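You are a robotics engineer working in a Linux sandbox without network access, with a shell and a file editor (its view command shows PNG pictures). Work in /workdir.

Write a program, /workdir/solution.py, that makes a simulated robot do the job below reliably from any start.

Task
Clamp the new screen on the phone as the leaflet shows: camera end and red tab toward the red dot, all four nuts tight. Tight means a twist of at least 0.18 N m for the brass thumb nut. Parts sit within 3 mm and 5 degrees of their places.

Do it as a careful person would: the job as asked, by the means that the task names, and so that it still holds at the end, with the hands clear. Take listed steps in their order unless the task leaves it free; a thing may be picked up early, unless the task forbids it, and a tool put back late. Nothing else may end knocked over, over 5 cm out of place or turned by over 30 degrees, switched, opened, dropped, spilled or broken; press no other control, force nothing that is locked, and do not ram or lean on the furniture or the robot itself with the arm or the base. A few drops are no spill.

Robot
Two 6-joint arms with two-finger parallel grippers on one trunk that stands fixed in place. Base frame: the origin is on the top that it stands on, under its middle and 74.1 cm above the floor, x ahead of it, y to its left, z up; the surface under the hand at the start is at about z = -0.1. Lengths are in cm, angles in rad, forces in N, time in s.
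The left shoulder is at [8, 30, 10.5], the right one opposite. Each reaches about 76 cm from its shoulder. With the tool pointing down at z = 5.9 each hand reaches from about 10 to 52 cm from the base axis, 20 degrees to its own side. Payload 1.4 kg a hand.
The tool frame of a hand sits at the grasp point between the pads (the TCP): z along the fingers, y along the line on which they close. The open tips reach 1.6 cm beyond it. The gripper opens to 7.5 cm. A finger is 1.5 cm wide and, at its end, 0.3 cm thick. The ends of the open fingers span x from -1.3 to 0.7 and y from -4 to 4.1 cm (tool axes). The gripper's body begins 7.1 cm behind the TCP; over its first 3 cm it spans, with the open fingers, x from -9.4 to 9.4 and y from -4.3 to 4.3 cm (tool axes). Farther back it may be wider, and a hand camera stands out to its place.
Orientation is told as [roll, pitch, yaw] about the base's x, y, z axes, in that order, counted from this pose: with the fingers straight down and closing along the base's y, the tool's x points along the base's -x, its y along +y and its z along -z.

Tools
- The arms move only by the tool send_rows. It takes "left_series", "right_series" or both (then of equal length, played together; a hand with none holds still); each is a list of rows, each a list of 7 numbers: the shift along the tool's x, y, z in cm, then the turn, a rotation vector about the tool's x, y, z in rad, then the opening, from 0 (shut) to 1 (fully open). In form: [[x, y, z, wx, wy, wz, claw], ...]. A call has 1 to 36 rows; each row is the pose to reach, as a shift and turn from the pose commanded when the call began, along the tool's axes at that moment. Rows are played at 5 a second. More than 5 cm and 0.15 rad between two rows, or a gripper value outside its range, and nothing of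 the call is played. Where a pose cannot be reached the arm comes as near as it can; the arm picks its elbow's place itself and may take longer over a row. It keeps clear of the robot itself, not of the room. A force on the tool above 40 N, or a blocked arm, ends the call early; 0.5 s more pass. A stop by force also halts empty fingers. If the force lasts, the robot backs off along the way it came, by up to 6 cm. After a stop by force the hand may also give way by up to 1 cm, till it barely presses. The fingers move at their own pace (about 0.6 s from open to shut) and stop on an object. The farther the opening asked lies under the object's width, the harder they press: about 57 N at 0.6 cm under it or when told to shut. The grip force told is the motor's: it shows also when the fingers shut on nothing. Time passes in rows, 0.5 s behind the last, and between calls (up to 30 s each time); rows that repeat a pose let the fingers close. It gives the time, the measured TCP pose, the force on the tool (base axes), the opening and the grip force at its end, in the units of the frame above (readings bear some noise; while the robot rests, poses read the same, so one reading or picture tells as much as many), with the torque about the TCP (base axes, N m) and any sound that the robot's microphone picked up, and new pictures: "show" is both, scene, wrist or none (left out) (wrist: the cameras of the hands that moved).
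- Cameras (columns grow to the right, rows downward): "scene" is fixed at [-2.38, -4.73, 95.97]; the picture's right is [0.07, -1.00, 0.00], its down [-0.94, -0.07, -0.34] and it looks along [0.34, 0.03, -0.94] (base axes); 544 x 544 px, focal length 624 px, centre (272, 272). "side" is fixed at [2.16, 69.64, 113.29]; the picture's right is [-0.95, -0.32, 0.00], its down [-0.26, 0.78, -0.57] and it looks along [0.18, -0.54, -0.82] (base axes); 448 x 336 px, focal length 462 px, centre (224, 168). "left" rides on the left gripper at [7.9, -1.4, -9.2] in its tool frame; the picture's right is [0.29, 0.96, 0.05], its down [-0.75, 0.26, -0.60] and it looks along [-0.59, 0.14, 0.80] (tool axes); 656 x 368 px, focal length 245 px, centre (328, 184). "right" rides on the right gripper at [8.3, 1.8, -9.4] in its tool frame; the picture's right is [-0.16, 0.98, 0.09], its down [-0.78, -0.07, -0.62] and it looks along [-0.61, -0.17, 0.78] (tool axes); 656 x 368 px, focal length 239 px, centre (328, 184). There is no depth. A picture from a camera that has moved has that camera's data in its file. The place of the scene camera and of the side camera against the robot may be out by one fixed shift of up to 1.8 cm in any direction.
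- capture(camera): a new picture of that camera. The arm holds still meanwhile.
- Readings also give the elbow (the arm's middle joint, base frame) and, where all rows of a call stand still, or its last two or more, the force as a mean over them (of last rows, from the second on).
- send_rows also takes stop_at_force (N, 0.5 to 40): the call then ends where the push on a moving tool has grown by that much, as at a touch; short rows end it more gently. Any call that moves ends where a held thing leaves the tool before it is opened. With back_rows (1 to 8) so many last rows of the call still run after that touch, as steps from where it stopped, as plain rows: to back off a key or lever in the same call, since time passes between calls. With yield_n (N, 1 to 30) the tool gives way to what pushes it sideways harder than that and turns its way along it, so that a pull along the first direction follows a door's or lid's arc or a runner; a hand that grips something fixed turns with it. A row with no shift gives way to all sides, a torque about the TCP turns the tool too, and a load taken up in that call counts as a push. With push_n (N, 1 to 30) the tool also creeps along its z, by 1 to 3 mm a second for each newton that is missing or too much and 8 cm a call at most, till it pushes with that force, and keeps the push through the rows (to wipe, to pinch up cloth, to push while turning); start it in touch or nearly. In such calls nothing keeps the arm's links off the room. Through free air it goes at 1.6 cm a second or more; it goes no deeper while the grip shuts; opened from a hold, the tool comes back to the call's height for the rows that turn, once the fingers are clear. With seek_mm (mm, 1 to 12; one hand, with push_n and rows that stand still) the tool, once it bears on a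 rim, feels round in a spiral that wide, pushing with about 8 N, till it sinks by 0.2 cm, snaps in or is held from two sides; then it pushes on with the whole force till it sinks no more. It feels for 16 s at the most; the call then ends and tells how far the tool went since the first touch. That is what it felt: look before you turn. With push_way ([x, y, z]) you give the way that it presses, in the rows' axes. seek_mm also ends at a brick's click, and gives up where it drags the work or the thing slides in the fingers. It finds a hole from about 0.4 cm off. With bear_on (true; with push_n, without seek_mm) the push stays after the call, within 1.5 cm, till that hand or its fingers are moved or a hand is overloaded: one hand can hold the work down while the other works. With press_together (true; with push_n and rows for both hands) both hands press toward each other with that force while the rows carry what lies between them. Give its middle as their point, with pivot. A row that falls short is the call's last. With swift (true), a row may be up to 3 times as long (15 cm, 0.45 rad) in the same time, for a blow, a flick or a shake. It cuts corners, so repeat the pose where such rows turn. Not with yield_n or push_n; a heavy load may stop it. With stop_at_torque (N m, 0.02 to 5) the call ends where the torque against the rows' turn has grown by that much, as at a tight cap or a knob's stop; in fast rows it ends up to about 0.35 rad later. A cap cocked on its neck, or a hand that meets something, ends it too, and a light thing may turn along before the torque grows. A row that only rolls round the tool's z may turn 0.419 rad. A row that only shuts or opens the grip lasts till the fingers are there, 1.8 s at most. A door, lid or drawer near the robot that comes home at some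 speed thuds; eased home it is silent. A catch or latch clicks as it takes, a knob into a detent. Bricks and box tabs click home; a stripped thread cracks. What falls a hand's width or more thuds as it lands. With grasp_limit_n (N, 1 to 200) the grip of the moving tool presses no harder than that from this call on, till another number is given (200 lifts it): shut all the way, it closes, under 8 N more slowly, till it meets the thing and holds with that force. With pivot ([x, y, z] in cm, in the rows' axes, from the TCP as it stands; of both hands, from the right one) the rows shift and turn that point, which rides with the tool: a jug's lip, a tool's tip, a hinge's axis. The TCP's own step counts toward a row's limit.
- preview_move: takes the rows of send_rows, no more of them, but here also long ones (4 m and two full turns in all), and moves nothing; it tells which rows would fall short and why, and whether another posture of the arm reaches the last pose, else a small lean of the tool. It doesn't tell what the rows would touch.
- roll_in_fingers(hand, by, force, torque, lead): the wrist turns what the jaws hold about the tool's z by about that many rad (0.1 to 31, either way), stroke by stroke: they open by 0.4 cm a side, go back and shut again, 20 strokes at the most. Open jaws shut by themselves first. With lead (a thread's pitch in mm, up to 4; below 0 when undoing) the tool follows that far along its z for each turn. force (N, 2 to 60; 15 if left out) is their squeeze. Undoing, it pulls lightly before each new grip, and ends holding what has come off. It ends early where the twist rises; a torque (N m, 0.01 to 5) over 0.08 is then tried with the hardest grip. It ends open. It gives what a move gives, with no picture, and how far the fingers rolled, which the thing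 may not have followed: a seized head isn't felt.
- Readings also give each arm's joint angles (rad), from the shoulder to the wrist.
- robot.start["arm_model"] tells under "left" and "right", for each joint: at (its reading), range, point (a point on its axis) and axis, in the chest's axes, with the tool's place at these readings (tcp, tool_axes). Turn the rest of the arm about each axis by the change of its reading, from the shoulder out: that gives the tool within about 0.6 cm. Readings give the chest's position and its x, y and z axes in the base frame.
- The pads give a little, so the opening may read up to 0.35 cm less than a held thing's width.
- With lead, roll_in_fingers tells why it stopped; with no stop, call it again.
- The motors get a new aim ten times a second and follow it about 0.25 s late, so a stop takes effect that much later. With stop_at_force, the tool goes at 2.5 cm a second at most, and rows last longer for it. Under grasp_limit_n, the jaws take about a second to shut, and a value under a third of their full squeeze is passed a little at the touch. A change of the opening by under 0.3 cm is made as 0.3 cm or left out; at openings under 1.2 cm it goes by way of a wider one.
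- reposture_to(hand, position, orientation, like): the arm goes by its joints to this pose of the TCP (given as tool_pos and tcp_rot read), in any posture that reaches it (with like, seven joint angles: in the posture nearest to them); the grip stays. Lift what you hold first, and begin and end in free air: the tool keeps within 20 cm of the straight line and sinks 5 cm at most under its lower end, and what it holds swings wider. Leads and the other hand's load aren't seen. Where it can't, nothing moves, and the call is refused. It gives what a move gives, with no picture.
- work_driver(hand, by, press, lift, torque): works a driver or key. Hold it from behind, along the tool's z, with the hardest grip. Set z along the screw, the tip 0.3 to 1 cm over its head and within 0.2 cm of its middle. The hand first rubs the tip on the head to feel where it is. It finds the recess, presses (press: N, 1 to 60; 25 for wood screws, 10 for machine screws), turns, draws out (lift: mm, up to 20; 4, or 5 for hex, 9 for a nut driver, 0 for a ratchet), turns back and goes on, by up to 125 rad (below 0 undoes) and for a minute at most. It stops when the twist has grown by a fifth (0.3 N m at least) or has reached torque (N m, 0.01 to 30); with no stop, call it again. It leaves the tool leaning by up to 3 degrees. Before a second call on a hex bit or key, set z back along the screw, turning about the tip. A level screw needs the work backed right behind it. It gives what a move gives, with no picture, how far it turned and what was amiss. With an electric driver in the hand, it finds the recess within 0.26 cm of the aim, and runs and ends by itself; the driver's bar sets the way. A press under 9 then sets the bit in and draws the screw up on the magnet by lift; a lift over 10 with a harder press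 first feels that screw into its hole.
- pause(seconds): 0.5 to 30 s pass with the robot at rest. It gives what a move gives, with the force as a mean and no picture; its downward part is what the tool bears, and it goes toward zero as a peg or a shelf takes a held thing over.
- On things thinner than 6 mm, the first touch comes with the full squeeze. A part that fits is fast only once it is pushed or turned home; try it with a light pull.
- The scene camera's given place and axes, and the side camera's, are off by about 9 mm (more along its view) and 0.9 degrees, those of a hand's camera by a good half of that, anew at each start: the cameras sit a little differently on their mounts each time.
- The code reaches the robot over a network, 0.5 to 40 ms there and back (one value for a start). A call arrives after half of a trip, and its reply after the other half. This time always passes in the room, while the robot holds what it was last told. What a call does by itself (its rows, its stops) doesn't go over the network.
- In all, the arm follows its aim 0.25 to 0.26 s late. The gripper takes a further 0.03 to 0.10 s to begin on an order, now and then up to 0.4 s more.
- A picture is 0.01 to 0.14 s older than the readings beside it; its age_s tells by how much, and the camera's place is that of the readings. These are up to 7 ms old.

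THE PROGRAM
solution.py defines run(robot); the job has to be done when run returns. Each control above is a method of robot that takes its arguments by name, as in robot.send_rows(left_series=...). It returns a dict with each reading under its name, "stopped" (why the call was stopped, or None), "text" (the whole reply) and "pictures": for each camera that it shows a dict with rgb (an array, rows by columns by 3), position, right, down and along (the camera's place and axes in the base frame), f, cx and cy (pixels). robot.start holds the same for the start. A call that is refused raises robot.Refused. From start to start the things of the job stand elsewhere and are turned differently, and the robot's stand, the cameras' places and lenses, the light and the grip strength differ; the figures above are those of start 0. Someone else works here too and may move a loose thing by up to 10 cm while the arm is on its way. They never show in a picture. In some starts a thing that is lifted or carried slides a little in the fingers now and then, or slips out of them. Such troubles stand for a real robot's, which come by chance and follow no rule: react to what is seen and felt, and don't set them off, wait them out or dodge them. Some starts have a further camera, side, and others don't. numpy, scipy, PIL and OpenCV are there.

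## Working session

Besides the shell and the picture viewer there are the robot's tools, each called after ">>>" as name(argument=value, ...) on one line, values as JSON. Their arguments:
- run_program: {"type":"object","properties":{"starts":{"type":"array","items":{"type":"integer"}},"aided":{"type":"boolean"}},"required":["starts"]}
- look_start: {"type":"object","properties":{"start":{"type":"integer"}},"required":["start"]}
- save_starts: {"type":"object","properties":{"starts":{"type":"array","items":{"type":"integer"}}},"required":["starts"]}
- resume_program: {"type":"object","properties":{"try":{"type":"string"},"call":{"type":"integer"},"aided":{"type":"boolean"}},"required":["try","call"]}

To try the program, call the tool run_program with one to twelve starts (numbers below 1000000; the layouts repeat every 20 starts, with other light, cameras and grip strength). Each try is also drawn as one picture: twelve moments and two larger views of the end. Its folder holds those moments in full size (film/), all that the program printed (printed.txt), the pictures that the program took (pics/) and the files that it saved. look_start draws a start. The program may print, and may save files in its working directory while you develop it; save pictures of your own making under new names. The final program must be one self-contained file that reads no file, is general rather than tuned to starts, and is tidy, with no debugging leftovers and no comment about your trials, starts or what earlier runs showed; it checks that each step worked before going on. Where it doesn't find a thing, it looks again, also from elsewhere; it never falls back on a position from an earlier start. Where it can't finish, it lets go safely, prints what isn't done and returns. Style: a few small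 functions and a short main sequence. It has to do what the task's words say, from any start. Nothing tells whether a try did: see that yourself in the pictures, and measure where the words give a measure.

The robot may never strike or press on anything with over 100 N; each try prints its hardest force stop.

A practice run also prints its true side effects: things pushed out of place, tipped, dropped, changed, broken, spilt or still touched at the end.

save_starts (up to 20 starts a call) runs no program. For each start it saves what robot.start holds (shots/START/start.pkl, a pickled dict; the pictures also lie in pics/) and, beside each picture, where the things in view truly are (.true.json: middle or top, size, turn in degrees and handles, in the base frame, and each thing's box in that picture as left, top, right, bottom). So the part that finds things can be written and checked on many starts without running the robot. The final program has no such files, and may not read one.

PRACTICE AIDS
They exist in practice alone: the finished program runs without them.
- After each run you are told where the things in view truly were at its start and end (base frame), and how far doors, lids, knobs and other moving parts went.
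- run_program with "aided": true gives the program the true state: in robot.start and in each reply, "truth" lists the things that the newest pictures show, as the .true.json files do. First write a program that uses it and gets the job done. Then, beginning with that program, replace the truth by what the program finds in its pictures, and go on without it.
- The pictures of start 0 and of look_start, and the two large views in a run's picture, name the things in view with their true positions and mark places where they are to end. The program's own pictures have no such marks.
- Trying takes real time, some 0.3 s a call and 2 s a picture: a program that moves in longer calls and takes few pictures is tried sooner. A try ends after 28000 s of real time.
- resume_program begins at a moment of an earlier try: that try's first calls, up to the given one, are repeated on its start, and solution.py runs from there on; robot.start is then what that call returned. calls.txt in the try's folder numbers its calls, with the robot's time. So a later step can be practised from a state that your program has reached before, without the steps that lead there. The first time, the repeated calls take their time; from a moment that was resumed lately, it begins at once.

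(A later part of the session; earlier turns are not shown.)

```bash
cd /workdir && cat src/70_handling*
```

```text
# ---------------------------------------------------------------- taking parts and putting them in

Load = namedtuple("Load", "kind pose origin")           # a held part, its pose in the tool's frame, and where it lay
SHIFTS = [np.array([x, y, 0]) for x, y in ((0, 0), (1, 0), (-1, 0), (0, 1), (0, -1), (1, 1), (-1, -1), (1, -1), (-1, 1))]


def fit_loose(photo, kind, guess, scale, span):
    doubt = [1, 1, 0.4, 0.02, 0.02, 0.35 if kind.ways else 0.001] if kind.small else [1, 1, 1, 0.02, 0.02, 0.1]
    fit = photo.search(kind.solids, guess, scale, doubt, span)
    if not kind.small and fit.share < 0.85:     # glare or a neighbour's edge may have misled the search
        others = [photo.fit(kind.solids, fit.pose @ frame([x, 0, z]), scale, [1, 1, 1, 0.04, 0.04, 0.1])
                  for x in (-1.4, -0.7, 0, 0.7, 1.4) for z in (-0.6, 0, 0.6)]
        fit = max(fit, *others, key=lambda fit: fit.share)
    if not kind.small and fit.share < 0.75:     # it may lean on something
        leaning = [photo.fit(kind.solids, pose, scale, [2, 2, 2, 0.3, 0.3, 0.2], reaches=(30, 20, 14, 10, 8, 5, 3, 2, 2))
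                   for pose in (fit.pose, guess, raised(guess, 2))]
        fit = max(fit, *leaning, key=lambda fit: fit.share)
    return fit


def face_of_screen(photo, kind, pose, scale):
    """Kind and pose of a screen, by the two corners where its tab may be; glare or a hidden corner tells nothing."""
    tab = (SCREEN.solids[1].marks * [0.97, 0.95, 1] + SCREEN.height * UP) * scale
    corners = photo.colours(np.array([apply(turned, tab) for turned in turns(pose, 2)]))
    face = tones(photo.colours(apply(pose, np.dstack([*np.mgrid[-20:21, -9:10], np.ones((41, 19))]) * scale / 4)))
    red = (tones(corners)[RED] > 1.4).sum(1)
    orange, patterned = (face[WARM] > 1.5).mean() > 0.4, (abs(np.diff(face[DARK])) > 1.5).mean() > 0.045
    if orange or patterned and not red.any():       # pad and phone have the same outline
        raise Trouble("what looked like the screen is something else")
    if red.any():
        return SCREEN, turns(pose, 2)[red.argmax()]
    return SCREEN_ON_FACE if (corners[0, :, 0] < 100).all() else kind, pose


def see_part(room, arm, kind, guess, span):
    """The pose of a loose part, up to span from the guess."""
    photo, scale, fits = arm.look(), room.survey.scale, {}
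    if not kind.ways and fit_loose(photo, kind, guess, scale, span).share < kind.match:
        score, pose = room.sight(photo, kind, guess[:2, 3], 2 * span)[0]
        guess = frame((pose - guess)[:3, 3]) @ guess if score > kind.sure else guess
    for state in states(kind) if kind.small else [kind]:
        start = guess if state is kind or not state.ways else sweep(photo, state, guess[:3, 3], 3, scale)[0][1]
        fits[state] = fit_loose(photo, state, start, scale, span)
    state = max(fits, key=lambda state: fits[state].share * fits[state].count ** 2)
    pose = levelled(fits[state].pose) if kind.small else fits[state].pose
    room.sightings[kind].pop(0)
    room.measured = {}
    trace("  see", kind.name, fits[state].share, fits[state].count, [round(float(f.share), 2) for f in fits.values()], difference(guess, fits[state].pose) * MM, near(kind, guess))  #DEV
    if fits[state].share < state.match:
        raise Trouble(f"the {kind.name} is not where it was")
    if kind in states(SCREEN):
        state, pose = face_of_screen(photo, kind, pose, scale)
    room.measured[state] = pose
    room.sightings[state].insert(0, (1, pose))
    if state is not kind or kind is SCREEN and abs(heading(inv(guess) @ pose)) > 2:
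        raise Trouble(f"the {states(kind)[0].name} lies another way round")
    return pose


def see_load(room, arm, photo):
    """Measure how the part sits in the fingers, and mask it in the picture."""
    kind, scale = arm.load.kind, room.survey.scale
    doubt = [0.1, 0.1, 0.002, 0.005, 0.005, 0.001] if kind.small else [0.4, 0.3, 0.3, 0.04, 0.04, 0.1]
    fit = photo.fit(kind.solids, arm.pose() @ arm.load.pose, scale, doubt, reaches=(5, 3, 2, 2))
    if not kind.small and fit.share < 0.6:
        fit = fit_loose(photo, kind, arm.pose() @ arm.load.pose, scale, 1.5)
    trace("  held", fit.share, fit.count, difference(arm.pose() @ arm.load.pose, fit.pose) * MM, arm.width / scale, near(kind, fit.pose))  #DEV
    if abs(arm.width - kind.width * scale) > 0.4 or not kind.small and fit.share < 0.4:
        raise Trouble(f"the {kind.name} is not held well")
    arm.load = arm.load._replace(pose=inv(arm.pose()) @ fit.pose)
    photo.cover(fit.pose, [solid.vertices() * scale for solid in kind.bulk])


def touch_bench(room, hold, kind, pose):
    """A small part's distance does not show well, so feel for the bench beside it. Tell the part's pose."""
    arm, scale = hold.arm, room.survey.scale
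    ray = pose[:3, 3] + kind.height * scale * UP - (arm.pose() @ arm.mount)[:3, 3]
    arm.creep(raised(pose @ hold.grip, 1 - kind.tips * scale))
    arm.lower(raised(pose @ hold.grip, -1.2 - kind.tips * scale))
    trace("  bench", arm.tip_height() - pose[2, 3], arm.tip_height() - room.survey.bench)  #DEV
    if abs(arm.tip_height() - pose[2, 3]) < 0.9:      # or else a finger stands on something other than the part does
        pose = frame(ray * (arm.tip_height() - pose[2, 3]) / ray[2]) @ pose
    doubt = [0.3, 0.3, 0.001] if hold.lean < 0.3 else [0.03, 0.3, 0.3]
    return levelled(arm.look().fit(kind.solids, pose, scale, doubt + [0.001] * 3, reaches=(5, 3, 2, 2)).pose)


def draw_off(room, arm, kind, pose):
    """With the fingertips on top of it, slide a flat part away from what leaves no room for a finger beside it."""
    rim = apply(pose, kind.bulk[0].marks * room.survey.scale) - 9 * UP
    way = max((turned[:3, 0] for turned in turns(levelled(pose), 8)),
              key=lambda way: np.minimum(room.gaps(rim + 3 * way, [pose]), 3).sum())
    tool = frame(pose[:3, 3] + way - apply(arm.pose(), 1.6 * UP)) @ arm.pose()
    trace("DRAW", way, near(kind, pose))  #DEV
    arm.move(raised(arm.pose(), 2), pace=1)
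    arm.grip(2, 50, 4)
    arm.settle(raised(tool, 2.5))
    arm.lower(raised(tool, -3))
    arm.move(frame(3.5 * way - 0.8 * UP) @ arm.pose(), pace=0.5)
    arm.move(raised(arm.pose(), 4), pace=1)


def grasp(room, arm, kind, pose, grip):
    """Shut the fingers on a part, feeling lower if they pass over the thin screen. Tell its pose in the tool's frame."""
    slides = kind.flat and tilt(pose) < 0.2 and apart(pose, room.survey.base) > 7.5
    for lower in (0, 0.33, 0.66, 1) if kind in states(SCREEN) else (0,):
        arm.settle(raised(pose @ grip, -lower))
        trace("  down", lower, difference(arm.pose(), pose @ grip) * MM)  #DEV
        if slides and (arm.pose() - pose @ grip)[2, 3] > 0.7:
            break
        arm.check_free()
        arm.grip(0, kind.force, 6)
        if abs(arm.width - kind.width * room.survey.scale) < 0.5:
            held = inv(arm.pose()) @ raised(pose, -lower)
            held[1, 3] = 0
            return held
        arm.grip(opening(room, kind), rows=4)
    if slides:
        draw_off(room, arm, kind, pose)
    raise Trouble(f"the fingers get no hold of the {kind.name}")


def pick(room, kind, move):
    arm, grip, width = move.hold.arm, move.hold.grip, opening(room, kind)
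    top, arm.claw = (kind.height - kind.tips) * room.survey.scale / np.cos(move.hold.lean), width / 7.5
    travel(room, arm, backed(move.start @ grip, top + (3.6 if kind.flat else 3)))
    pose = see_part(room, arm, kind, move.start, 2.5)
    if room.strain(arm, pose @ grip, width) > room.strain(arm, move.start @ grip, width) + 8:
        raise Trouble(f"the {kind.name} needs another grip")
    arm.creep(backed(pose @ grip, top + 1 + max(move.hold.lean, 0)))
    pose = see_part(room, arm, kind, pose, 0.6)
    if kind.small:
        pose = touch_bench(room, move.hold, kind, pose)
        arm.creep(raised(pose @ grip, 0.15))
    elif kind is SCREEN and apart(pose, room.survey.base) < 2.5:     # leave the phone under it alone
        grip = raised(grip, 0.15)
    held = grasp(room, arm, kind, pose, grip)
    arm.load, room.measured = Load(kind, held, room.sightings[kind].pop(0)[1]), {}
    if kind.flat and pose[2, 3] > room.survey.bench + 1 and tilt(pose) < 0.06 and room.space_round(pose) > 0:
        room.sightings[RAIL].append((1, raised(levelled(pose), -RAIL.height)))
        trace("RAIL", pose[:3, 3])  #DEV


def lift(room, arm):
    arm.move(raised(arm.pose(), 1), backed(raised(arm.pose(), 1), 2.2), pace=1)
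    see_load(room, arm, arm.look())


def let_go(arm):
    """Open the fingers a little and draw them up. Tell where the part was."""
    tool, load, arm.load = arm.pose(), arm.load, None
    arm.grip(arm.width + (1.6 if load.kind is NUT else 1), rows=3)
    arm.move(raised(arm.pose(), 4), pace=1)
    return tool @ load.pose


def lay_down(room, arm, pose):
    kind, tool = arm.load.kind, pose @ inv(arm.load.pose)
    travel(room, arm, raised(tool, 1.8))
    arm.lower(raised(tool, -1))
    trace("  laid", (arm.pose() - tool)[2, 3])  #DEV
    pose = let_go(arm)
    if kind.righted and tilt(pose) > 1:
        middle = apply(pose, kind.height / 2 * UP)
        kind, pose = kind.righted, frame([*middle[:2], room.survey.bench], heading(pose) * UP)
    room.sightings[kind].insert(0, (1, levelled(pose)))


def put_aside(room, arm, elsewhere=False):
    """Lay the load back where it lay, or on a bare spot if that was on or close beside another thing."""
    kind, held, spot = arm.load
    if elsewhere or room.space_round(spot) < 5 * kind.small:
        spots = sorted(bare_spots(room, kind, spot), key=lambda other: apart(other, spot)) + [spot]
        spot = cheapest((best_turn(room, kind, Hold(arm, 0, 0, inv(held)), other) for other in spots), 2)[1]
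    lay_down(room, arm, spot)


def turn_over(room, hold):
    """Pass the upturned screen to the other hand, which takes it from its front and lays it down."""
    giver, taker, (kind, held, origin), scale = hold.arm, room.other[hold.arm], hold.arm.load, room.survey.scale
    travel(room, giver, tool_at([28, 0, 22], -np.sign(giver.points[0, 1]) * np.pi / 2, 1.45 + hold.lean / 2))
    pose = max(turns(giver.pose() @ held @ frame(kind.height * UP, [np.pi, 0, 0]), 2), key=lambda pose: pose[2, 0])
    grip, taker.claw = backed(tool_at([0 if hold.shift else -3, 0, 0.35], 0, -0.2), 1), 1
    taker.move(taker.swung(0, 30, 22), backed(pose @ grip, 5))
    for distance in (4, 2):
        taker.creep(backed(pose @ grip, distance))
        photo = taker.look()
        pose = fit_loose(photo, kind, pose, scale, distance / 3).pose
        trace("  OVER", pose[:3, 3], face_of_screen(photo, kind, pose, scale)[0].name, near(SCREEN, pose))  #DEV
    kind, turned = face_of_screen(photo, kind, pose, scale)
    giver.load, taker.load = None, Load(kind, grasp(room, taker, kind, pose, grip) @ inv(pose) @ turned, origin)
    giver.grip(7.5, rows=3)
    giver.move(backed(giver.pose(), 5), giver.swung(0, 30, 22), giver.berth)
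    put_aside(room, taker, elsewhere=True)


def aim_at_seat(room, arm, seat):
    """The pose of the tool that brings its load to the entry above a seat, which is a pose in the base's frame."""
    photo, kind = arm.look(), arm.load.kind
    see_load(room, arm, photo)
    place = (room.survey.base if kind is PLATE else see_base(room, arm, photo)) @ seat      # the plate hides the base
    if not kind.ways:
        place = place @ frame(turn=heading(inv(place) @ arm.pose() @ arm.load.pose) * UP)
    trace("  off", difference(place, arm.pose() @ arm.load.pose) * MM)  #DEV
    return place @ frame(kind.entry * room.survey.scale * UP) @ inv(arm.load.pose)


def shake_down(arm):
    """Loose a sleeve that has caught where its stud's thread ends, and sway it until the fingers close on nothing."""
    tool, width = arm.pose(), arm.width
    for turn in (0, 0.4, -0.4, 0.2, -0.2, 0):
        arm.grip(width + 0.8, rows=3)
        arm.grip(0.9, rows=4)
        trace("  SHAKE", arm.width, width)  #DEV
        if arm.width < width - 0.15:
            break
        arm.grip(width + 0.8, rows=3)
        for aside in (0.7, -0.7, 0):
            arm.creep(tool @ frame(turn=turn * UP) @ frame([0, aside, 0]))


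def sink(room, arm, entry, seat):
    """Lower the load from the entry. Tell whether it went in."""
    kind = arm.load.kind
    depth = kind.entry * room.survey.scale - kind.release
    target = raised(entry, -depth)
    target[:2, 3] = arm.pose()[:2, 3]
    gap = arm.lower(target)
    trace("  sink", gap, depth)  #DEV
    if kind is SLEEVE and 0.25 < gap < depth - 0.8:
        shake_down(arm)
    if kind in (PHONE, SCREEN):         # one end may have stayed on a guide
        place = aim_at_seat(room, arm, seat) @ arm.load.pose
        lie = inv(place) @ arm.pose() @ arm.load.pose
        trace("  LIE", kind.name, lie[2, 3], 6 * tilt(lie))  #DEV
        return lie[2, 3] + 6 * tilt(lie) < -0.3 * kind.entry
    return gap < max(0.6, depth - 0.8)


def put_in(room, arm, move):
    kind, seat = arm.load.kind, inv(room.survey.base) @ move.end
    seat[:3, 3] = np.multiply(move.seat, room.survey.scale)
    if kind.ways:
        seat = frame(seat[:3, 3], np.round(heading(seat) / np.pi) * np.pi * UP)
    if kind is SCREEN and norm(difference(room.survey.base @ seat, arm.load.origin) * [0.5, 0.5, 1, 6, 6, 3]) < 0.35:
        return let_go(arm)              # it has slipped right into its seat, and the phone might come up with it
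    lift(room, arm)
    hover = raised(room.survey.base @ seat, kind.entry * room.survey.scale + (2.4 if kind is PLATE else 1.6)) @ inv(arm.load.pose)
    travel(room, arm, hover)
    unsure, room.unsure = room.unsure, (arm, kind, move.seat) if kind.small else None
    for shift in SHIFTS[:{PLATE: 9, NUT: 1}.get(kind, 4)]:
        arm.poise(aim_at_seat(room, arm, seat), 0.7)
        entry = aim_at_seat(room, arm, seat) @ frame(0.17 * shift)
        arm.trim(entry, arm.load.pose[:3, 3], not kind.ways)
        arm.dip((arm.pose() - entry)[2, 3] + 0.35)
        trace("  DIP", difference(entry @ arm.load.pose, arm.pose() @ arm.load.pose) * MM)  #DEV
        if start_thread(room, arm, move.seat) if kind is NUT else sink(room, arm, entry, seat):
            return let_go(arm)
        arm.move(raised(arm.pose(), 1), hover, pace=1)
    room.unsure, room.barred = unsure, arm if kind is SCREEN else None
    raise Trouble(f"the {kind.name} does not go in")


def is_seated(room, arm, kind, seat, released):
    """Look whether a part lies in its seat; if it still lies where it was released, it counts as loose again."""
    photo, scale = arm.look(), room.survey.scale
    place = see_base(room, arm, photo) @ frame(np.multiply(seat, scale))
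    doubt = [0.3, 0.3, 0.2, 0.05, 0.05, 0.05] if kind.ways else [0.05, 0.05, 0.3, 0.01, 0.01, 0.001]
    fit = max(photo.fit(kind.seated, place, scale, doubt), photo.fit(kind.solids, released, scale, doubt),
              key=lambda fit: fit.share if kind is SLEEVE else fit.count)
    trace("SEATED", kind.name, fit.share, fit.count, difference(place, fit.pose)[:3] * 10, tilt(fit.pose), near(kind, place))  #DEV
    off = max(abs((fit.pose - place)[2, 3] - 0.05), apart(place, fit.pose), 6 * tilt(fit.pose))
    shows, fits = fit.share > (0.52 if kind is SLEEVE else 0.35), off < (1.2 if kind.small else 0.3)
    if shows and not fits:
        room.sightings[kind].insert(0, (1, levelled(fit.pose)))
    room.placed = [other for other in room.placed if other != (kind, seat)] + [(kind, seat)] * bool(shows and fits)
    room.unsure = None if shows and fits or not kind.small else room.unsure
    return shows and fits


def has_arrived(room, arm, kind, seat):
    """After trouble at a seat, look from another side whether the part is in it all the same."""
    place, arm.claw = room.seat_pose(seat), opening(room, NUT if kind.small else kind) / 7.5
    travel(room, arm, tool_at([*place[:2, 3], room.survey.base[2, 3] + 9], arm.bearing(place) + next(room.twists)))
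    return is_seated(room, arm, kind, seat, raised(place, (2.7 if kind is SLEEVE else kind.release) * room.survey.scale))


def next_part(room):
    """How the first missing part lies, and where. That is the phone again if it has left its seat and bars the screen."""
    kind, pose = find(room, next(kind for kind in PARTS if room.open_seats(kind)))
    if kind is SCREEN and room.barred and apart(pose, room.survey.base) > 9:
        arm, room.barred = room.barred, None
        if not has_arrived(room, arm, PHONE, PHONE.seats[0]):
            return find(room, PHONE)
    return kind, pose


def bring(room, wanted):
    """Take the next part one move toward its seat. Tell whether the wanted one has arrived."""
    if room.unsure and has_arrived(room, *room.unsure):
        return room.placed[-1][0] is wanted
    kind, pose = next_part(room)
    room.mistaken.append(pose)
    move = plan(room, kind, pose)
    arm = move.hold.arm
    if kind is PLATE and move.seat:     # it will go on unseen, so survey the base from that very pose first
        for height in (6, 3):
            travel(room, arm, raised(move.end @ move.hold.grip, height))
            see_base(room, arm, arm.look())
    room.awkward.append(move.start @ move.hold.grip)
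    pick(room, kind, move)
    room.awkward[-1], room.mistaken = move.end @ move.hold.grip, []
    if move.seat:
        released, room.unsure = put_in(room, arm, move), (arm, kind, move.seat)
        room.placed += [] if kind.small else [(kind, move.seat)]
        if not is_seated(room, arm, kind, move.seat, released):
            raise Trouble(f"the {kind.name} does not lie in its seat")
    elif kind is SCREEN_ON_FACE:
        lift(room, arm)
        turn_over(room, move.hold)
    else:
        lift(room, arm)
        lay_down(room, arm, move.end)
    room.awkward.pop()
    return bool(move.seat) and kind is wanted
```

```bash
cd /workdir && cat src/25_parts* src/50_room* src/55_travel* src/60_plan* src/90_run*
```

```text
# ---------------------------------------------------------------- the things, at scale 1
# A thing's origin is the middle of its underside; that of the base lies on top of its slab.
# The red dot, the phone's camera and the red tab all lie toward -x.

class Kind:
    """What a thing looks like and how it is handled.

    bulk, solids, seated: the room that it takes, the shapes whose edges show, and those that show in its seat.
    ways: in how many turns it fits its seat, or 0 if it is round.
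    marks, sure, level: how many solids a sighting goes by, the score that it needs, and its height above the bench.
    match: the share of its edges that a close view has to show.
    grip: the width that the fingers close on, the height of their tips, and their force.
    entry, release: how high above its seat it meets the guides or studs, and where it is let go.
    righted: for a part that has fallen over, what it becomes when it is tipped toward its -x or, if flat, turned over.
    """

    def __init__(self, name, bulk, solids, ways, sure, level=0, seats=((0, 0, 0),), grip=(0, 0, 0),
                 entry=0, release=0, righted=None, marks=3, match=0.42, seated=None):
        self.name, self.bulk, self.solids, self.ways, self.sure, self.level = name, bulk, solids, ways, sure, level
        self.seats, (self.width, self.tips, self.force), self.entry, self.release = seats, grip, entry, release
        self.height, self.small = max(solid.high for solid in bulk), bulk[0].ring.max() < 2
        self.righted, self.match, self.seated, self.flat = righted, match, seated or solids, self.width > 5
        self.signs = [solid.probes() for solid in solids[:marks] if solid.tone is not None]
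        self.yaws = np.arange(0, 2 * np.pi / ways, np.pi / 36) if ways else [0]


SLAB = 1.45
STUDS = [(a * 5.029, b * 4.623) for a, b in ((1, 1), (-1, -1), (-1, 1), (1, -1))]

BASE = Kind("base", [box(0, 0, 9.5, 6, -SLAB, 0), box(0, 0, 6.9, 3.6, 0, 2.7)],
            [box(0, 0, 9.5, 5.983, 0, 0, PALE), box(0, 0, 5.822, 2.2, 0, 0.6, GREEN), disc(-8.345, 0, 0.678, 0.04, 0.04, RED)]
            + [box(a * 6.591, b * 2.616, 0.293, 0.994, 0, 2.116, GREEN) for a, b in CORNERS]
            + [box(a * 6.146, b * 3.317, 0.152, 0.293, 0, 2.116, GREEN) for a, b in CORNERS]
            + [disc(x, y, 0.288, 0, 4.29, ANY) for x, y in STUDS],
            ways=1, sure=0.6, level=SLAB)
STUD = Kind("stud", [disc(0, 0, 0.4, 0, 4.3)], [], ways=0, sure=1, seats=[(x, y, 0) for x, y in STUDS])
RAIL = Kind("rail", [box(0, 0, 4.5, 2.4, 0, 1.5)], [], ways=2, sure=1)      # some flat parts are laid out on one
PHONE = Kind("phone", [box(0, 0, 6.2, 2.95, 0, 0.7, radius=0.8)],
             [box(0.803, 0.824, 3.645, 1.525, 0.7, 0.7, DARK), box(-4.442, 1.232, 1, 1, 0.7, 0.7, DARK, radius=0.3),
              box(-4.442, -1.236, 1, 1, 0.7, 0.7, WARM), box(0, 0, 6.03, 2.786, 0.7, 0.7, DARK, radius=0.58),
              box(0, 0, 5.745, 2.54, 0.7, 0.7, PALE, radius=0.41)],
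             ways=1, sure=0.66, level=0.75, seats=[(0, 0, 0.6)], grip=(5.9, 0.1, 20), entry=1.52, release=-0.1)
SCREEN = Kind("screen", [box(0, 0, 6.2, 2.94, 0, 0.25, radius=0.76)],
              [box(0, 0, 6.2, 2.94, 0, 0.25, GLOSSY, radius=0.76),
               Solid([[-5.987, -2.751], [-4.165, -2.751], [-5.987, -1.285]], 0.25, 0.25, RED)],
              ways=1, sure=0.66, level=0.75, seats=[(0, 0, 1.3)], grip=(5.9, -0.15, 10), entry=0.82, release=-0.1)
PAD = Kind("pad", [box(0, 0, 6.15, 2.89, 0, 1.1, radius=0.6)], [box(0, 0, 6.15, 2.89, 0.12, 0.98, WARM, PALE, radius=0.6)],
           ways=2, sure=0.72, level=0.5, seats=[(0, 0, 1.55)], grip=(5.7, 0.25, 5), entry=0.57, release=0.25)
SLEEVE = Kind("sleeve", [disc(0, 0, 0.75, 0, 2.6)], [disc(0, 0, 0.75, 0.14, 2.6, PALE, PALE), disc(0, 0, 0.33, 2.6, 2.6, DARK)],
              ways=0, sure=0.82, match=0.62, seats=STUD.seats, grip=(1.4, 1.2, 25), entry=4.29, release=1.7,
              seated=[disc(0, 0, 0.75, 0.14, 2.6, ANY, ANY), disc(0, 0, 0.288, 2.6, 4.29)])
PLATE = Kind("plate", [box(0, 0, 7.5, 5.8, 0, 0.96), box(0, 0, 2.58, 0.69, 0.96, 3.1)],
             [box(0, 0, 7.5, 5.8, 0, 0.96, ANY, ANY), box(0, 0, 2.58, 0.69, 0.96, 3.1), box(0, 0, 2.58, 0.69, 3.1, 3.1, PALE)]
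             + [disc(x, y, 0.38, 0.96, 0.96, ANY) for x, y in STUDS],
             ways=2, sure=0.8, seats=[(0, 0, 2.6)], grip=(1.4, 1.3, 50), entry=1.69)
NUT = Kind("nut", [disc(0, 0, 1.2, 0, 1.3)], [disc(0, 0, 1.18, 0.53, 1.3, WARM, ANY), disc(0, 0, 0.295, 1.3, 1.3, DARK)],
           ways=0, sure=0.78, match=0.55, seats=[(x, y, 3.56) for x, y in STUDS], grip=(2.35, 0.1, 25), entry=0.73, release=0.5)
PARTS = (PHONE, SCREEN, PAD, SLEEVE, PLATE, NUT)

SCREEN_ON_FACE = Kind("upturned screen", SCREEN.bulk, SCREEN.solids[:1],
                      ways=2, sure=0.78, level=0.3, match=0.72, grip=(5.9, -0.15, 10), righted=SCREEN)
SCREEN_ON_FACE.signs[0][:, 6] = DARK    # with no tab to go by, it is sighted only where it looks dark
SLEEVE_ON_SIDE = Kind("lying sleeve", [box(0, 0, 1.3, 0.75, 0, 1.5)],
                      [Roller(0, 0.75, 0.75, 1.3, SHADED, ANY)] + [Roller(x, 0.75, 0.33, 0.001, DARK) for x in (-1.3, 1.3)],
                      ways=2, sure=0.88, marks=1, match=0.48, grip=(1.4, 0.1, 25), righted=SLEEVE)
NUT_ON_RIM = Kind("nut on its rim", [box(0, 0, 0.65, 1.2, 0, 2.36)],
                  [Roller(0.265, 1.18, 1.18, 0.385, WARM, ANY), Roller(-0.385, 1.18, 0.62, 0.265, WARM)],
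                  ways=1, sure=0.7, match=0.48, grip=(2.35, 0.4, 25), righted=NUT)
NUT_ON_HEAD = Kind("upturned nut", NUT.bulk, [disc(0, 0, 1.18, 0, 0.77, WARM, ANY), disc(0, 0, 0.295, 1.3, 1.3, DARK),
                                              disc(0, 0, 0.62, 0.77, 1.3, ANY)],
                   ways=0, sure=0.78, marks=2, match=0.48, grip=(2.35, 0.05, 25), righted=NUT_ON_RIM)
FALLEN = {SCREEN: [SCREEN_ON_FACE], SLEEVE: [SLEEVE_ON_SIDE], NUT: [NUT_ON_RIM, NUT_ON_HEAD]}


def states(kind):
    """All the ways in which such a part may lie, the upright one first."""
    return states(kind.righted) if kind.righted else [kind, *FALLEN.get(kind, [])]


# The leaflet is a card that leans back, away from the robot; it shows by its foot and its sides.
LEAFLET = Kind("leaflet", [box(0, 7.5 * t, 22, 9.7 - 7.5 * t, 26 * t, 26 * t + 5.2) for t in np.arange(0, 1, 0.2)], [], ways=1, sure=0.6)
LEAFLET.signs = [np.array([[x, -9.3, 0, 0, -0.5, 0, PALE] for x in range(-18, 19, 2)]
                          + [[a * 20.2, 15 * t - 9.3, 26 * t, a * 1.2, 0, 0, PALE] for a in (-1, 1) for t in np.arange(0.05, 0.5, 0.08)])]
LEAFLET.yaws = np.arange(-2.6, -0.5, 0.03)


# ---------------------------------------------------------------- what stands where

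class Room:
    """The arms, the things as they were last seen, and the parts that are in their seats."""
    POLE = [disc(0, 0, 5.5, 0, 6), disc(0, 0, 4.5, 6, 11), disc(0, 0, 2.7, 11, 90)]
    SHOULDERS = [solid for y in (-30, 30) for solid in (box(6, y, 4.2, 11.3, 0, 5.6), disc(6, y, 7.2, 2, 12))]
    NEIGHBOURS = [box(70, y, 28, 30, 0, 30) for y in (-79, 79)]
    LEFT_EDGE = 28                      # beyond this y, the bench is someone else's

    def __init__(self, robot):
        self.robot, self.arms = robot, [Arm(robot, "left"), Arm(robot, "right")]
        self.arms[0].berth, self.arms[1].berth = self.arms[0].swung(0.9, 24, 12), self.arms[1].swung(-0.2, 25, 12)
        self.other = dict(zip(self.arms, self.arms[::-1]))
        self.parked_balls = {arm: np.vstack([arm.balls(arm.solve(arm.berth)[0], 0)[:18], [*apply(arm.berth, [-2, 0, -10]), 9]])
                             for arm in self.arms}
        self.survey = Survey(self.arms, frame(UP), 1.0)
        self.sightings = defaultdict(list)      # for each kind, pairs of score and pose, the surest first
        self.placed = []                # pairs of kind and seat
        self.turned = defaultdict(float)        # how far the nut in a seat has been turned
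        self.tightness = {}             # and the twist that it has withstood
        self.awkward = []               # poses of the tool that have led to trouble
        self.mistaken = []              # poses where a part was sighted and could not be taken
        self.measured = {}              # for a kind, the pose in which a close view has just shown it
        self.unsure = None              # arm, kind and seat of a move that may have left its part there
        self.barred = None              # the arm that has just failed to put the screen in
        self.scene_error, self.untouched, self.twists = np.eye(4), None, cycle((0, 1, -1))

    def open_seats(self, kind):
        return [seat for seat in kind.seats if (kind, seat) not in self.placed]

    def seat_pose(self, seat):
        return self.survey.base @ frame(np.multiply(seat, self.survey.scale))

    def assembly(self, shown=()):
        """The solids of the base and its parts; of those that are not shown, only what they hide counts."""
        return BASE.solids + [solid.shifted(seat) for kind, seat in self.placed
                              for solid in (kind.solids if kind in shown else kind.bulk)]

    def things(self):
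        """Kind, pose and scale of all that stands in the way."""
        things = [(kind, pose) for kind, sightings in self.sightings.items() for _, pose in sightings]
        things += [(STUD, self.seat_pose(seat)) for seat in STUD.seats]
        things += [(kind, self.seat_pose(seat)) for kind, seat in self.placed if kind is PLATE]
        return [(kind, pose, 1 if kind is LEAFLET else self.survey.scale) for kind, pose in things]

    def gaps(self, points, besides=()):
        """How far each point is from the nearest thing, besides those that stand at the given poses."""
        gaps = [solid.distance(points) for solid in self.POLE + self.SHOULDERS + self.NEIGHBOURS]
        for kind, pose, scale in self.things():
            local = apply(inv(pose), np.vstack([points] + [[*other[:2, 3], -9] for other in besides])) / scale
            gap = np.min([solid.distance(local) for solid in kind.bulk], axis=0) * scale
            if kind is LEAFLET or (gap[len(points):] > 0).all():
                gaps.append(gap[:len(points)])
        return np.min(gaps, axis=0)

    def space_round(self, pose):
        """How far the nearest thing is, seen from above."""
        return self.gaps(np.array([[*pose[:2, 3], -9]]))[0]

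    def clearance(self, arm, path, width, besides):
        balls, others = np.vstack([arm.balls(joints, width)[5:] for joints in path]), self.parked_balls[self.other[arm]]
        to_other_arm = (cdist(balls[:, :3], others[:, :3]) - others[:, 3]).min(1) - 1.5
        return (np.minimum(self.gaps(balls[:, :3], besides), to_other_arm) - balls[:, 3]).min()

    def strain(self, arm, tool, width):
        """How ill a pose of the tool suits an arm: 0 if it is reached with room to spare."""
        if abs(arm.twist(tool)) > 2.3 or tool[2, 2] > -0.75 or arm.reach(tool @ frame([-4.4, 0, -16.5])) > 61:
            return 99
        joints, miss = arm.solve(tool, 0.05)
        if miss > 1:
            return 99
        cramped, stretched = max(0, 1.5 - self.clearance(arm, [joints], width, [tool])), max(0, 0.85 - joints[2])
        tried = sum(norm(difference(tool, other) * [1, 1, 1, 10, 10, 10]) < 3 for other in self.awkward)
        return 30 * miss + 3 * arm.solve(raised(tool, 4), joints=joints)[1] + 5 * cramped ** 2 + 80 * stretched ** 2 + 3 * tried ** 2

    def scene(self):
        photo = Photo(self.robot.capture(camera="scene")["pictures"]["scene"])
        photo.pose = self.scene_error @ photo.pose
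        for arm in self.arms:
            photo.cover_balls(arm.balls(arm.joints, arm.width) * [1, 1, 1, 0.6])
        trace_photo(None, photo)  #DEV
        return photo

    def resting(self, photo, kind, pose):
        """A pose on the bench, moved along its line of sight onto the base or the plate if these are in the way."""
        ray = (photo.pose - pose)[:3, 3]
        steps = np.outer(np.arange(6, 0, -0.1), ray / ray[2])
        supports = [(other, place) for other, place, _ in self.things() if other in (BASE, PLATE) and other is not kind]
        supports += [(other, self.seat_pose(seat)) for other, seat in self.placed if not other.small]
        for step, (other, place) in product(steps, supports):
            if other.bulk[0].distance(apply(inv(place), [pose[:3, 3] + step]) / self.survey.scale) < -0.3:
                return frame(step) @ pose
        return pose

    def sight(self, photo, kind, middle, span):
        """Sweep a picture for things of a kind, leaving out what only looks like them or is already in its seat."""
        for other, pose, scale in self.things():
            if other is LEAFLET and kind is not LEAFLET:
                photo.cover(pose, [solid.vertices() for solid in other.bulk])
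            elif other is STUD and not kind.ways:
                photo.cover(pose, [disc(0, 0, 1.2, 0, 5.5).vertices() * scale])
            elif other is BASE and kind is SCREEN:
                photo.cover(pose, [other.solids[2].vertices() * scale])
            elif other is PLATE and kind.small:
                photo.cover(pose, [other.bulk[1].vertices() * scale])
        scales = {LEAFLET: [1], BASE: [0.94, 1, 1.06]}.get(kind, [self.survey.scale])       # the base tells the parts' size
        return max((sweep(photo, kind, np.r_[middle, self.survey.bench + kind.level], span, scale) for scale in scales),
                   key=lambda found: found[0][0])

    def note(self, photo, kinds, middle=(35, 0), span=48):
        """Take in where the picture shows things of these kinds; what it does not show is remembered."""
        for kind in kinds:
            found, doubtful = self.sight(photo, kind, middle, span), self.mistaken
            if kind.righted:            # what has lain there all along is hardly a fallen part
                before = self.sight(self.untouched, kind, middle, span)
                doubtful = doubtful + 2 * [pose for score, pose in before if score > kind.sure - 0.06]
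            trace("  sweep", kind.name, [(round(float(s), 2), p[:2, 3].round(1).tolist()) for s, p in found if s > kind.sure - 0.1])  #DEV
            new = [(score, self.resting(photo, kind, pose)) for score, pose in found if score > kind.sure and pose[0, 3] > -2]
            old = [(kind.sure + (0.3 if apart(pose, self.survey.base) < 7.5 else 0.05), pose) for _, pose in self.sightings[kind]
                   if all(apart(pose, other) > 2.5 for _, other in new)]
            rated = [(score - 0.04 * sum(apart(pose, other) < 2.5 for other in doubtful), pose) for score, pose in new + old]
            rated = sorted((sighting for sighting in rated if sighting[0] > kind.sure), key=lambda sighting: -sighting[0])
            self.sightings[kind] = rated[:len(self.open_seats(kind))]


# ---------------------------------------------------------------- getting about

def travel(room, arm, goal):
    """Go up, across and down to the goal, round anything tall, with the other arm out of the way."""
< truncated lines 216-220 >
... height - pose[2, 3])) for pose in ends)
    wanted = min(1.8, room.clearance(arm, [arm.solve(pose)[0] for pose in (first, last)], width, ends)) - 0.3
    detours = [[]] + [[arm.swung(bearing, reach, height, twist)] for twist in (0, 1.3, -1.3) for reach in (28, 21, 36)
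                      for bearing in np.linspace(arm.bearing(first), arm.bearing(last), 3)]

    def lack(detour):
        path = arm.path([*detour, last], 5, arm.solve(first)[0])
        inside = min(arm.reach(first), arm.reach(last), 19) - 1 - min(arm.reach(arm.pose(joints)) for joints in path)
        return max(inside / 4, wanted - room.clearance(arm, path, width, ends))

    missing, detour = cheapest(((lack(detour), detour) for detour in detours), 0)
    if detour or missing > 0: trace("  detour", missing, wanted, [p[:3, 3] for p in detour])  #DEV
    if missing > 1.5 and goal is not arm.berth:
        raise Trouble(f"the {arm.side} arm has no clear way")
    arm.move(first, first, *detour, last, goal)
    arm.check_free()


def park(room, *arms):
    for arm in arms:
        if not arm.parked:
            travel(room, arm, arm.berth)
            arm.parked = True


def views(room):
    """Pictures of the bench from ever more places, each with the middle and span of what it shows."""
    yield room.scene(),
    park(room, *room.arms)
    yield room.scene(),
    for (bearing, reach, twist), arm in product(((0.5, 24, 0), (0, 22, 1.3), (0, 22, -1.3), (0, 36, 0), (1, 24, 0),
                                                (0.6, 34, 0), (1, 22, 1.3), (-0.4, 24, 0)), room.arms[::-1]):
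        inward = -np.sign(arm.points[0, 1])
        tool = arm.swung(inward * bearing, reach, room.survey.bench + 12, inward * twist)
        if room.strain(arm, tool, arm.width) < 8:
            travel(room, arm, tool)
            yield arm.look(), tool[:2, 3], 24
            yield room.scene(),


def find(room, kind):
    """How a thing of this kind lies, and where; it is looked for from other places until it shows."""
    for count, (photo, *area) in enumerate(views(room)):
        room.note(photo, PARTS[PARTS.index(kind):] if kind in PARTS and not area else [kind], *area)
        if count and not any(room.sightings[state] for state in states(kind)):
            room.note(photo, states(kind)[1:], *area)
        for state in states(kind)[::-1]:
            if room.sightings[state]:
                pose = room.sightings[state][0][1]
                return state, next(other for other in (room.measured.get(state, pose), pose) if apart(pose, other) < 3)
    room.mistaken = []
    raise Trouble(f"no {kind.name} is to be seen")


def see_base(room, arm, photo):
    """The pose of the base in a picture of the hand's camera, which also improves the survey."""
    survey, solids = room.survey, room.assembly([PLATE])
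    fit = photo.fit(solids, survey.base, survey.scale, [0.5] * 3 + [0.02, 0.02, 0.03], reaches=(10, 8, 5, 3, 2, 2))
    if fit.share < 0.6:
        start = photo.slide(solids, scaled(inv(photo.pose) @ survey.base, 1 / survey.scale), 4)
        wide = photo.fit(solids, survey.base, survey.scale, [2] * 3 + [0.1] * 3, start, (20, 14, 10, 8, 5, 3, 2, 2))
        fit = max(fit, wide, key=lambda fit: fit.count)
    trace("  base", fit.share, fit.count)  #DEV
    if fit.share < 0.45:
        raise Trouble("the base is not where it was")
    if not room.open_seats(PLATE):      # the plate has play on the studs, so it must not have the last word
        first = fit  #DEV
        fit = photo.fit(room.assembly(), fit.pose, survey.scale, [0.1, 0.1, 0.02, 0.002, 0.002, 0.01], reaches=(3, 2, 2))
        trace("  base2", fit.share, fit.count, difference(first.pose, fit.pose) * MM)  #DEV
    view = inv(photo.pose) @ fit.pose
    survey.update(arm, view)
    room.sightings[BASE] = [(1, survey.base)]
    return arm.pose() @ arm.mount @ view


def get_bearings(room):
    """Find leaflet and base, and learn from several views of the base where the hands and cameras truly are."""
    room.scene_error = np.eye(4)
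    park(room, *room.arms)
    find(room, LEAFLET)
    guess, photo = find(room, BASE)[1], room.scene()
    ray = (photo.fit(BASE.solids, guess, 1, [2, 2, 10, 0.001, 0.001, 0.1]).pose - photo.pose)[:3, 3]
    scale = (guess - photo.pose)[2, 3] / ray[2]
    survey = room.survey = Survey(room.arms, guess, scale)
    TR["survey"] = survey; trace("scale", scale, guess[:3, 3])  #DEV
    for arm in room.arms[::-1]:
        arm.calibrate()
        for twist in (0, 1.2, -1.2):
            tools = [tool_at(survey.base[:3, 3] + (8 if twist else 10) * UP, arm.bearing(survey.base) + twist * share)
                     @ frame([back, aside, 0]) for share in (1, 0.5) for back in (3.5, 0) for aside in (0, 3, -3)]
            studs = [room.seat_pose(seat) for seat in STUD.seats]
            travel(room, arm, cheapest(((-room.clearance(arm, [arm.solve(tool)[0]], 7.5, studs), tool) for tool in tools), -3)[1])
            see_base(room, arm, arm.look())
            fit = photo.fit(BASE.solids, guess, survey.scale, [2, 2, 4, 0.001, 0.001, 0.1])
            error = frame((survey.base - fit.pose)[:3, 3])
            room.sightings[LEAFLET] = [(1, error @ inv(room.scene_error) @ room.sightings[LEAFLET][0][1])]
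            room.scene_error = error
    trace("survey", survey.state[:12] * 1e3, survey.state[12:16], survey.scale, error[:3, 3], true("base"))  #DEV
    room.untouched, photo.pose = photo, room.scene_error @ photo.pose
    return True


# ---------------------------------------------------------------- choosing an arm and a grip

Hold = namedtuple("Hold", "arm lean shift grip")        # grip: the pose of the tool on the part, shifted off its middle
Move = namedtuple("Move", "hold start end seat")        # without a seat, the part is laid down to be taken anew


def holds(room, kind):
    flips = (0, np.pi) if kind.ways == 1 or kind.righted else (0,)
    leans = (0, 0.2, -0.2, 0.4, -0.4) + ((0.55, -0.55, 0.68, -0.65) if kind.small else ())
    shifts = (0, 3, -3) if kind.flat else (0,)
    height = kind.tips * room.survey.scale + 0.6
    return [Hold(arm, lean, shift, backed(tool_at([shift, 0, height + 0.45 * abs(lean)], flip, lean), 1))
            for shift, lean, arm, flip in product(shifts, leans, room.arms, flips)]


def opening(room, kind):
    return min(7.5, kind.width * room.survey.scale + 1.7)


def stroke(room, arm, seat):
    """The yaws, from high to low, through which a hand can turn round a stud."""
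    pose = raised(room.seat_pose(seat), 2.2)
    yaws = arm.bearing(pose) + np.arange(2.2, -2.3, -0.13)
    runs = groupby(yaws, lambda yaw: room.strain(arm, tool_at(pose[:3, 3], yaw), opening(room, NUT)) < 1.5)
    return max((list(run) for free, run in runs if free), key=len, default=[])


def rated_turns(room, kind, hold, pose, twist=0.0):
    """What it costs to hold a part in each of the like turns of a pose, the cheapest first."""
    def cost(tool):
        return (room.strain(hold.arm, tool, opening(room, kind)) + 6 * abs(hold.lean) + abs(hold.shift)
                + 0.5 * (abs(hold.arm.twist(tool)) - twist) ** 2 + 0.03 * abs(hold.arm.reach(tool) - 28))

    return sorted(((cost(turned @ hold.grip), turned) for turned in turns(pose, kind.ways or 16)), key=lambda offer: offer[0])


def best_turn(*arguments):
    return rated_turns(*arguments)[0]


def best_take(room, kind, hold, start):
    """The best turn in which to take a part; near the robot's body, the robot is asked whether it would go there."""
    offers, arm = rated_turns(room, kind, hold, start), hold.arm
    inward = min((np.r_[point[:2] - start[:2, 3], 0] for point in (arm.points[0], 0 * UP)), key=norm)
    best = (np.inf, None) if norm(inward) < 19 and offers[0][0] < 60 else offers[0]
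    for cost, turned in offers:
        for height in (-0.7, 1):
            if cost < min(best[0], 60):
                tool = frame(0.6 * inward / norm(inward) + height * UP) @ turned @ hold.grip
                cost += 12 * arm.shortfall(tool, opening(room, kind))
        best = cheapest([best, (cost, turned)])
    return best


def best_seat(room, kind, hold):
    """What it costs to put a part in with this hold, its pose there, and the seat."""
    offers = []
    for seat in room.open_seats(kind):
        pose = room.seat_pose(seat)
        if hold.shift or hold.lean and not kind.ways:
            offers.append((99, pose, seat))
        elif kind is NUT:
            yaws = stroke(room, hold.arm, seat)[2:] or [0]
            offers.append((5000 / len(yaws) ** 2.5, frame(pose[:3, 3], yaws[0] * UP), seat))
        else:
            offers.append((*best_turn(room, kind, hold, pose, 0 if kind.ways else 1.4), seat))
    return cheapest(offers)


def bare_spots(room, kind, start):
    """Poses on the bench where the scene camera sees room for a part and the fingers."""
    park(room, *room.arms)
    photo = room.scene()
    room.note(photo, PARTS[PARTS.index(states(kind)[0]) + 1:])
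    shade = np.log(photo.rgb + 20)
    busy = (cv2.morphologyEx(shade, cv2.MORPH_GRADIENT, np.ones((3, 3))).max(2) > 0.2) | (photo.covered > 0)
    half = kind.bulk[0].ring.max(0) * room.survey.scale + 1.5
    patch = np.array([[x, y, 0] for x in np.linspace(-half[0], half[0], 25) for y in np.linspace(-half[1], half[1], 15)])
    for x, y in product(range(10, 48, 3), range(-39, 42, 3)):
        if np.hypot(x, y) > 16 and room.space_round(frame([x, y, 0])) > half[1]:
            for spot in turns(frame([x, y, room.survey.bench], heading(start) * UP), 12 if kind.ways else 1):
                points = apply(spot, patch)
                bare = busy[photo.index(photo.pixels(apply(inv(photo.pose), points)))].mean() < 0.02
                if bare and room.gaps(points).min() > 0 and points[:, 1].max() < room.LEFT_EDGE:
                    yield spot


def plan_seating(room, kind, start):
    """The best move toward a seat: straight there, or to a spot where an arm gets a better grip."""
    options = [(hold, best_take(room, kind, hold, start), best_seat(room, kind, hold)) for hold in holds(room, kind)]
    direct = cheapest((take[0] + put[0], Move(hold, take[1], *put[1:])) for hold, take, put in options)
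    takers, putters = (sorted(options, key=lambda option: option[k][0])[:4 if kind.ways else 2] for k in (1, 2))
    bound = takers[0][1][0] + putters[0][2][0] + 7

    def relay(spot):
        firsts = [(hold, take, best_turn(room, kind, hold, spot)) for hold, take, _ in takers]
        cost, move = cheapest((take[0] + lay[0], Move(hold, take[1], lay[1], None)) for hold, take, lay in firsts)
        if cost < 99:
            cost += min(best_turn(room, kind, hold, spot)[0] + put[0] for hold, _, put in putters)
        return cost + 4, move

    trace("  direct", direct[0], bound)  #DEV
    if direct[0] > bound:
        spots = sorted(bare_spots(room, kind, start), key=lambda spot: apart(spot, start) + apart(spot, room.survey.base))
        direct = cheapest([direct, cheapest(map(relay, spots), bound)])
    return direct


def plan_righting(room, kind, start):
    """The best move that tips a fallen part most of a quarter turn, or else lays it where that can be done."""
    heights = np.outer([kind.righted.height, -kind.height], UP) * room.survey.scale / 2
    tip = frame(heights[0], [0, -1.33, 0]) @ frame(heights[1])
    takers = sorted(((*best_take(room, kind, hold, start), hold) for hold in holds(room, kind)), key=lambda taker: taker[0])
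    ways = [(*taker, tip) for taker in takers if taker[0] < 30 and abs(taker[2].lean) > 0.6] + [(*takers[0], np.eye(4))]

    def offers(spot):
        for cost, turned, hold, turn in ways:
            more, end = best_turn(room, states(kind)[0], hold._replace(grip=turn @ hold.grip), spot, 1.4 * (turn is not tip))
            yield cost + more + 25 * (turn is not tip), Move(hold, turned, end @ turn, None)

    spots = sorted(bare_spots(room, states(kind)[0], start),
                   key=lambda spot: apart(spot, start) - 5 * min(10, room.gaps(spot[None, :3, 3])[0]))
    return cheapest((cheapest(offers(spot)) for spot in spots[:25]), ways[0][0] + 8)


def plan_taking(room, kind, start):
    """The best move that only takes a part, to be handed over."""
    cost, turned, hold = cheapest((*best_take(room, kind, hold, start), hold) for hold in holds(room, kind))
    return cost, Move(hold, turned, turned, None)


def plan(room, kind, start):
    cost, move = (plan_seating if kind in PARTS else plan_taking if kind.flat else plan_righting)(room, kind, start)
    trace("PLAN", kind.name, cost, move.hold.arm.side, move.hold.lean, *[(p[:2, 3].round(1).tolist(), round(float(move.hold.arm.reach(p))), round(float(move.hold.arm.twist(p @ move.hold.grip)), 1)) for p in (move.start, move.end)], move.seat)  #DEV
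    if cost > 60:
        raise Trouble(f"neither arm can get at the {kind.name}")
    return move


# ---------------------------------------------------------------- the job

def clear_hands(room):
    """Put down what is held and take both hands out of the way."""
    if any(arm.adrift for arm in room.arms):
        for arm in room.arms:
            arm.rest()
    for arm in room.arms:
        if arm.load and not arm.claw and arm.width > 0.8:
            put_aside(room, arm)
        arm.load = None
        if not arm.claw:
            arm.grip(arm.width + 1.6, rows=3)
    park(room, *room.arms)
    return True


def persist(room, step, *arguments, tries=14):
    """Repeat a step until it tells that it is complete, clearing up after each trouble."""
    trouble = None
    for _ in range(tries):
        try:
            if trouble:
                print(f"Trying again, as {trouble}.")
                clear_hands(room)
            trouble = None
            trace("=====", step.__name__, *[getattr(a, "name", a) for a in arguments])  #DEV
            if step(room, *arguments):
                return
        except (Trouble, ValueError, room.robot.Refused) as error:
            trouble = error
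            trace("TROUBLE", error, "" if isinstance(error, Trouble) else __import__("traceback").format_exc())  #DEV
    raise Trouble(trouble or "no way was found")


def run(robot):
    robot = Spy(robot)  #DEV
    room = Room(robot)
    steps = [("finding the base", get_bearings)]
    steps += [(f"placing the {kind.name}" + ("s" if kind.small else ""), bring, kind) for kind in PARTS for _ in kind.seats]
    steps += [("tightening the nuts", screw_down, seat) for seat in 2 * NUT.seats]
    if TR.get("skip"): steps = steps[:-8]  #DEV
    try:
        while steps:
            persist(room, *steps[0][1:])
            steps.pop(0)
        print("The screen is clamped; the nuts are tight at", *(f"{twist:.2f}" for twist in room.tightness.values()), "N m.")
    except Trouble as trouble:
        print(f"Giving up, as {trouble}. Not done: {', '.join(dict.fromkeys(step[0] for step in steps))}.")
    try:
        persist(room, clear_hands, tries=3)
    except Trouble as trouble:
        print(f"Not done: clearing the hands, as {trouble}.")
```

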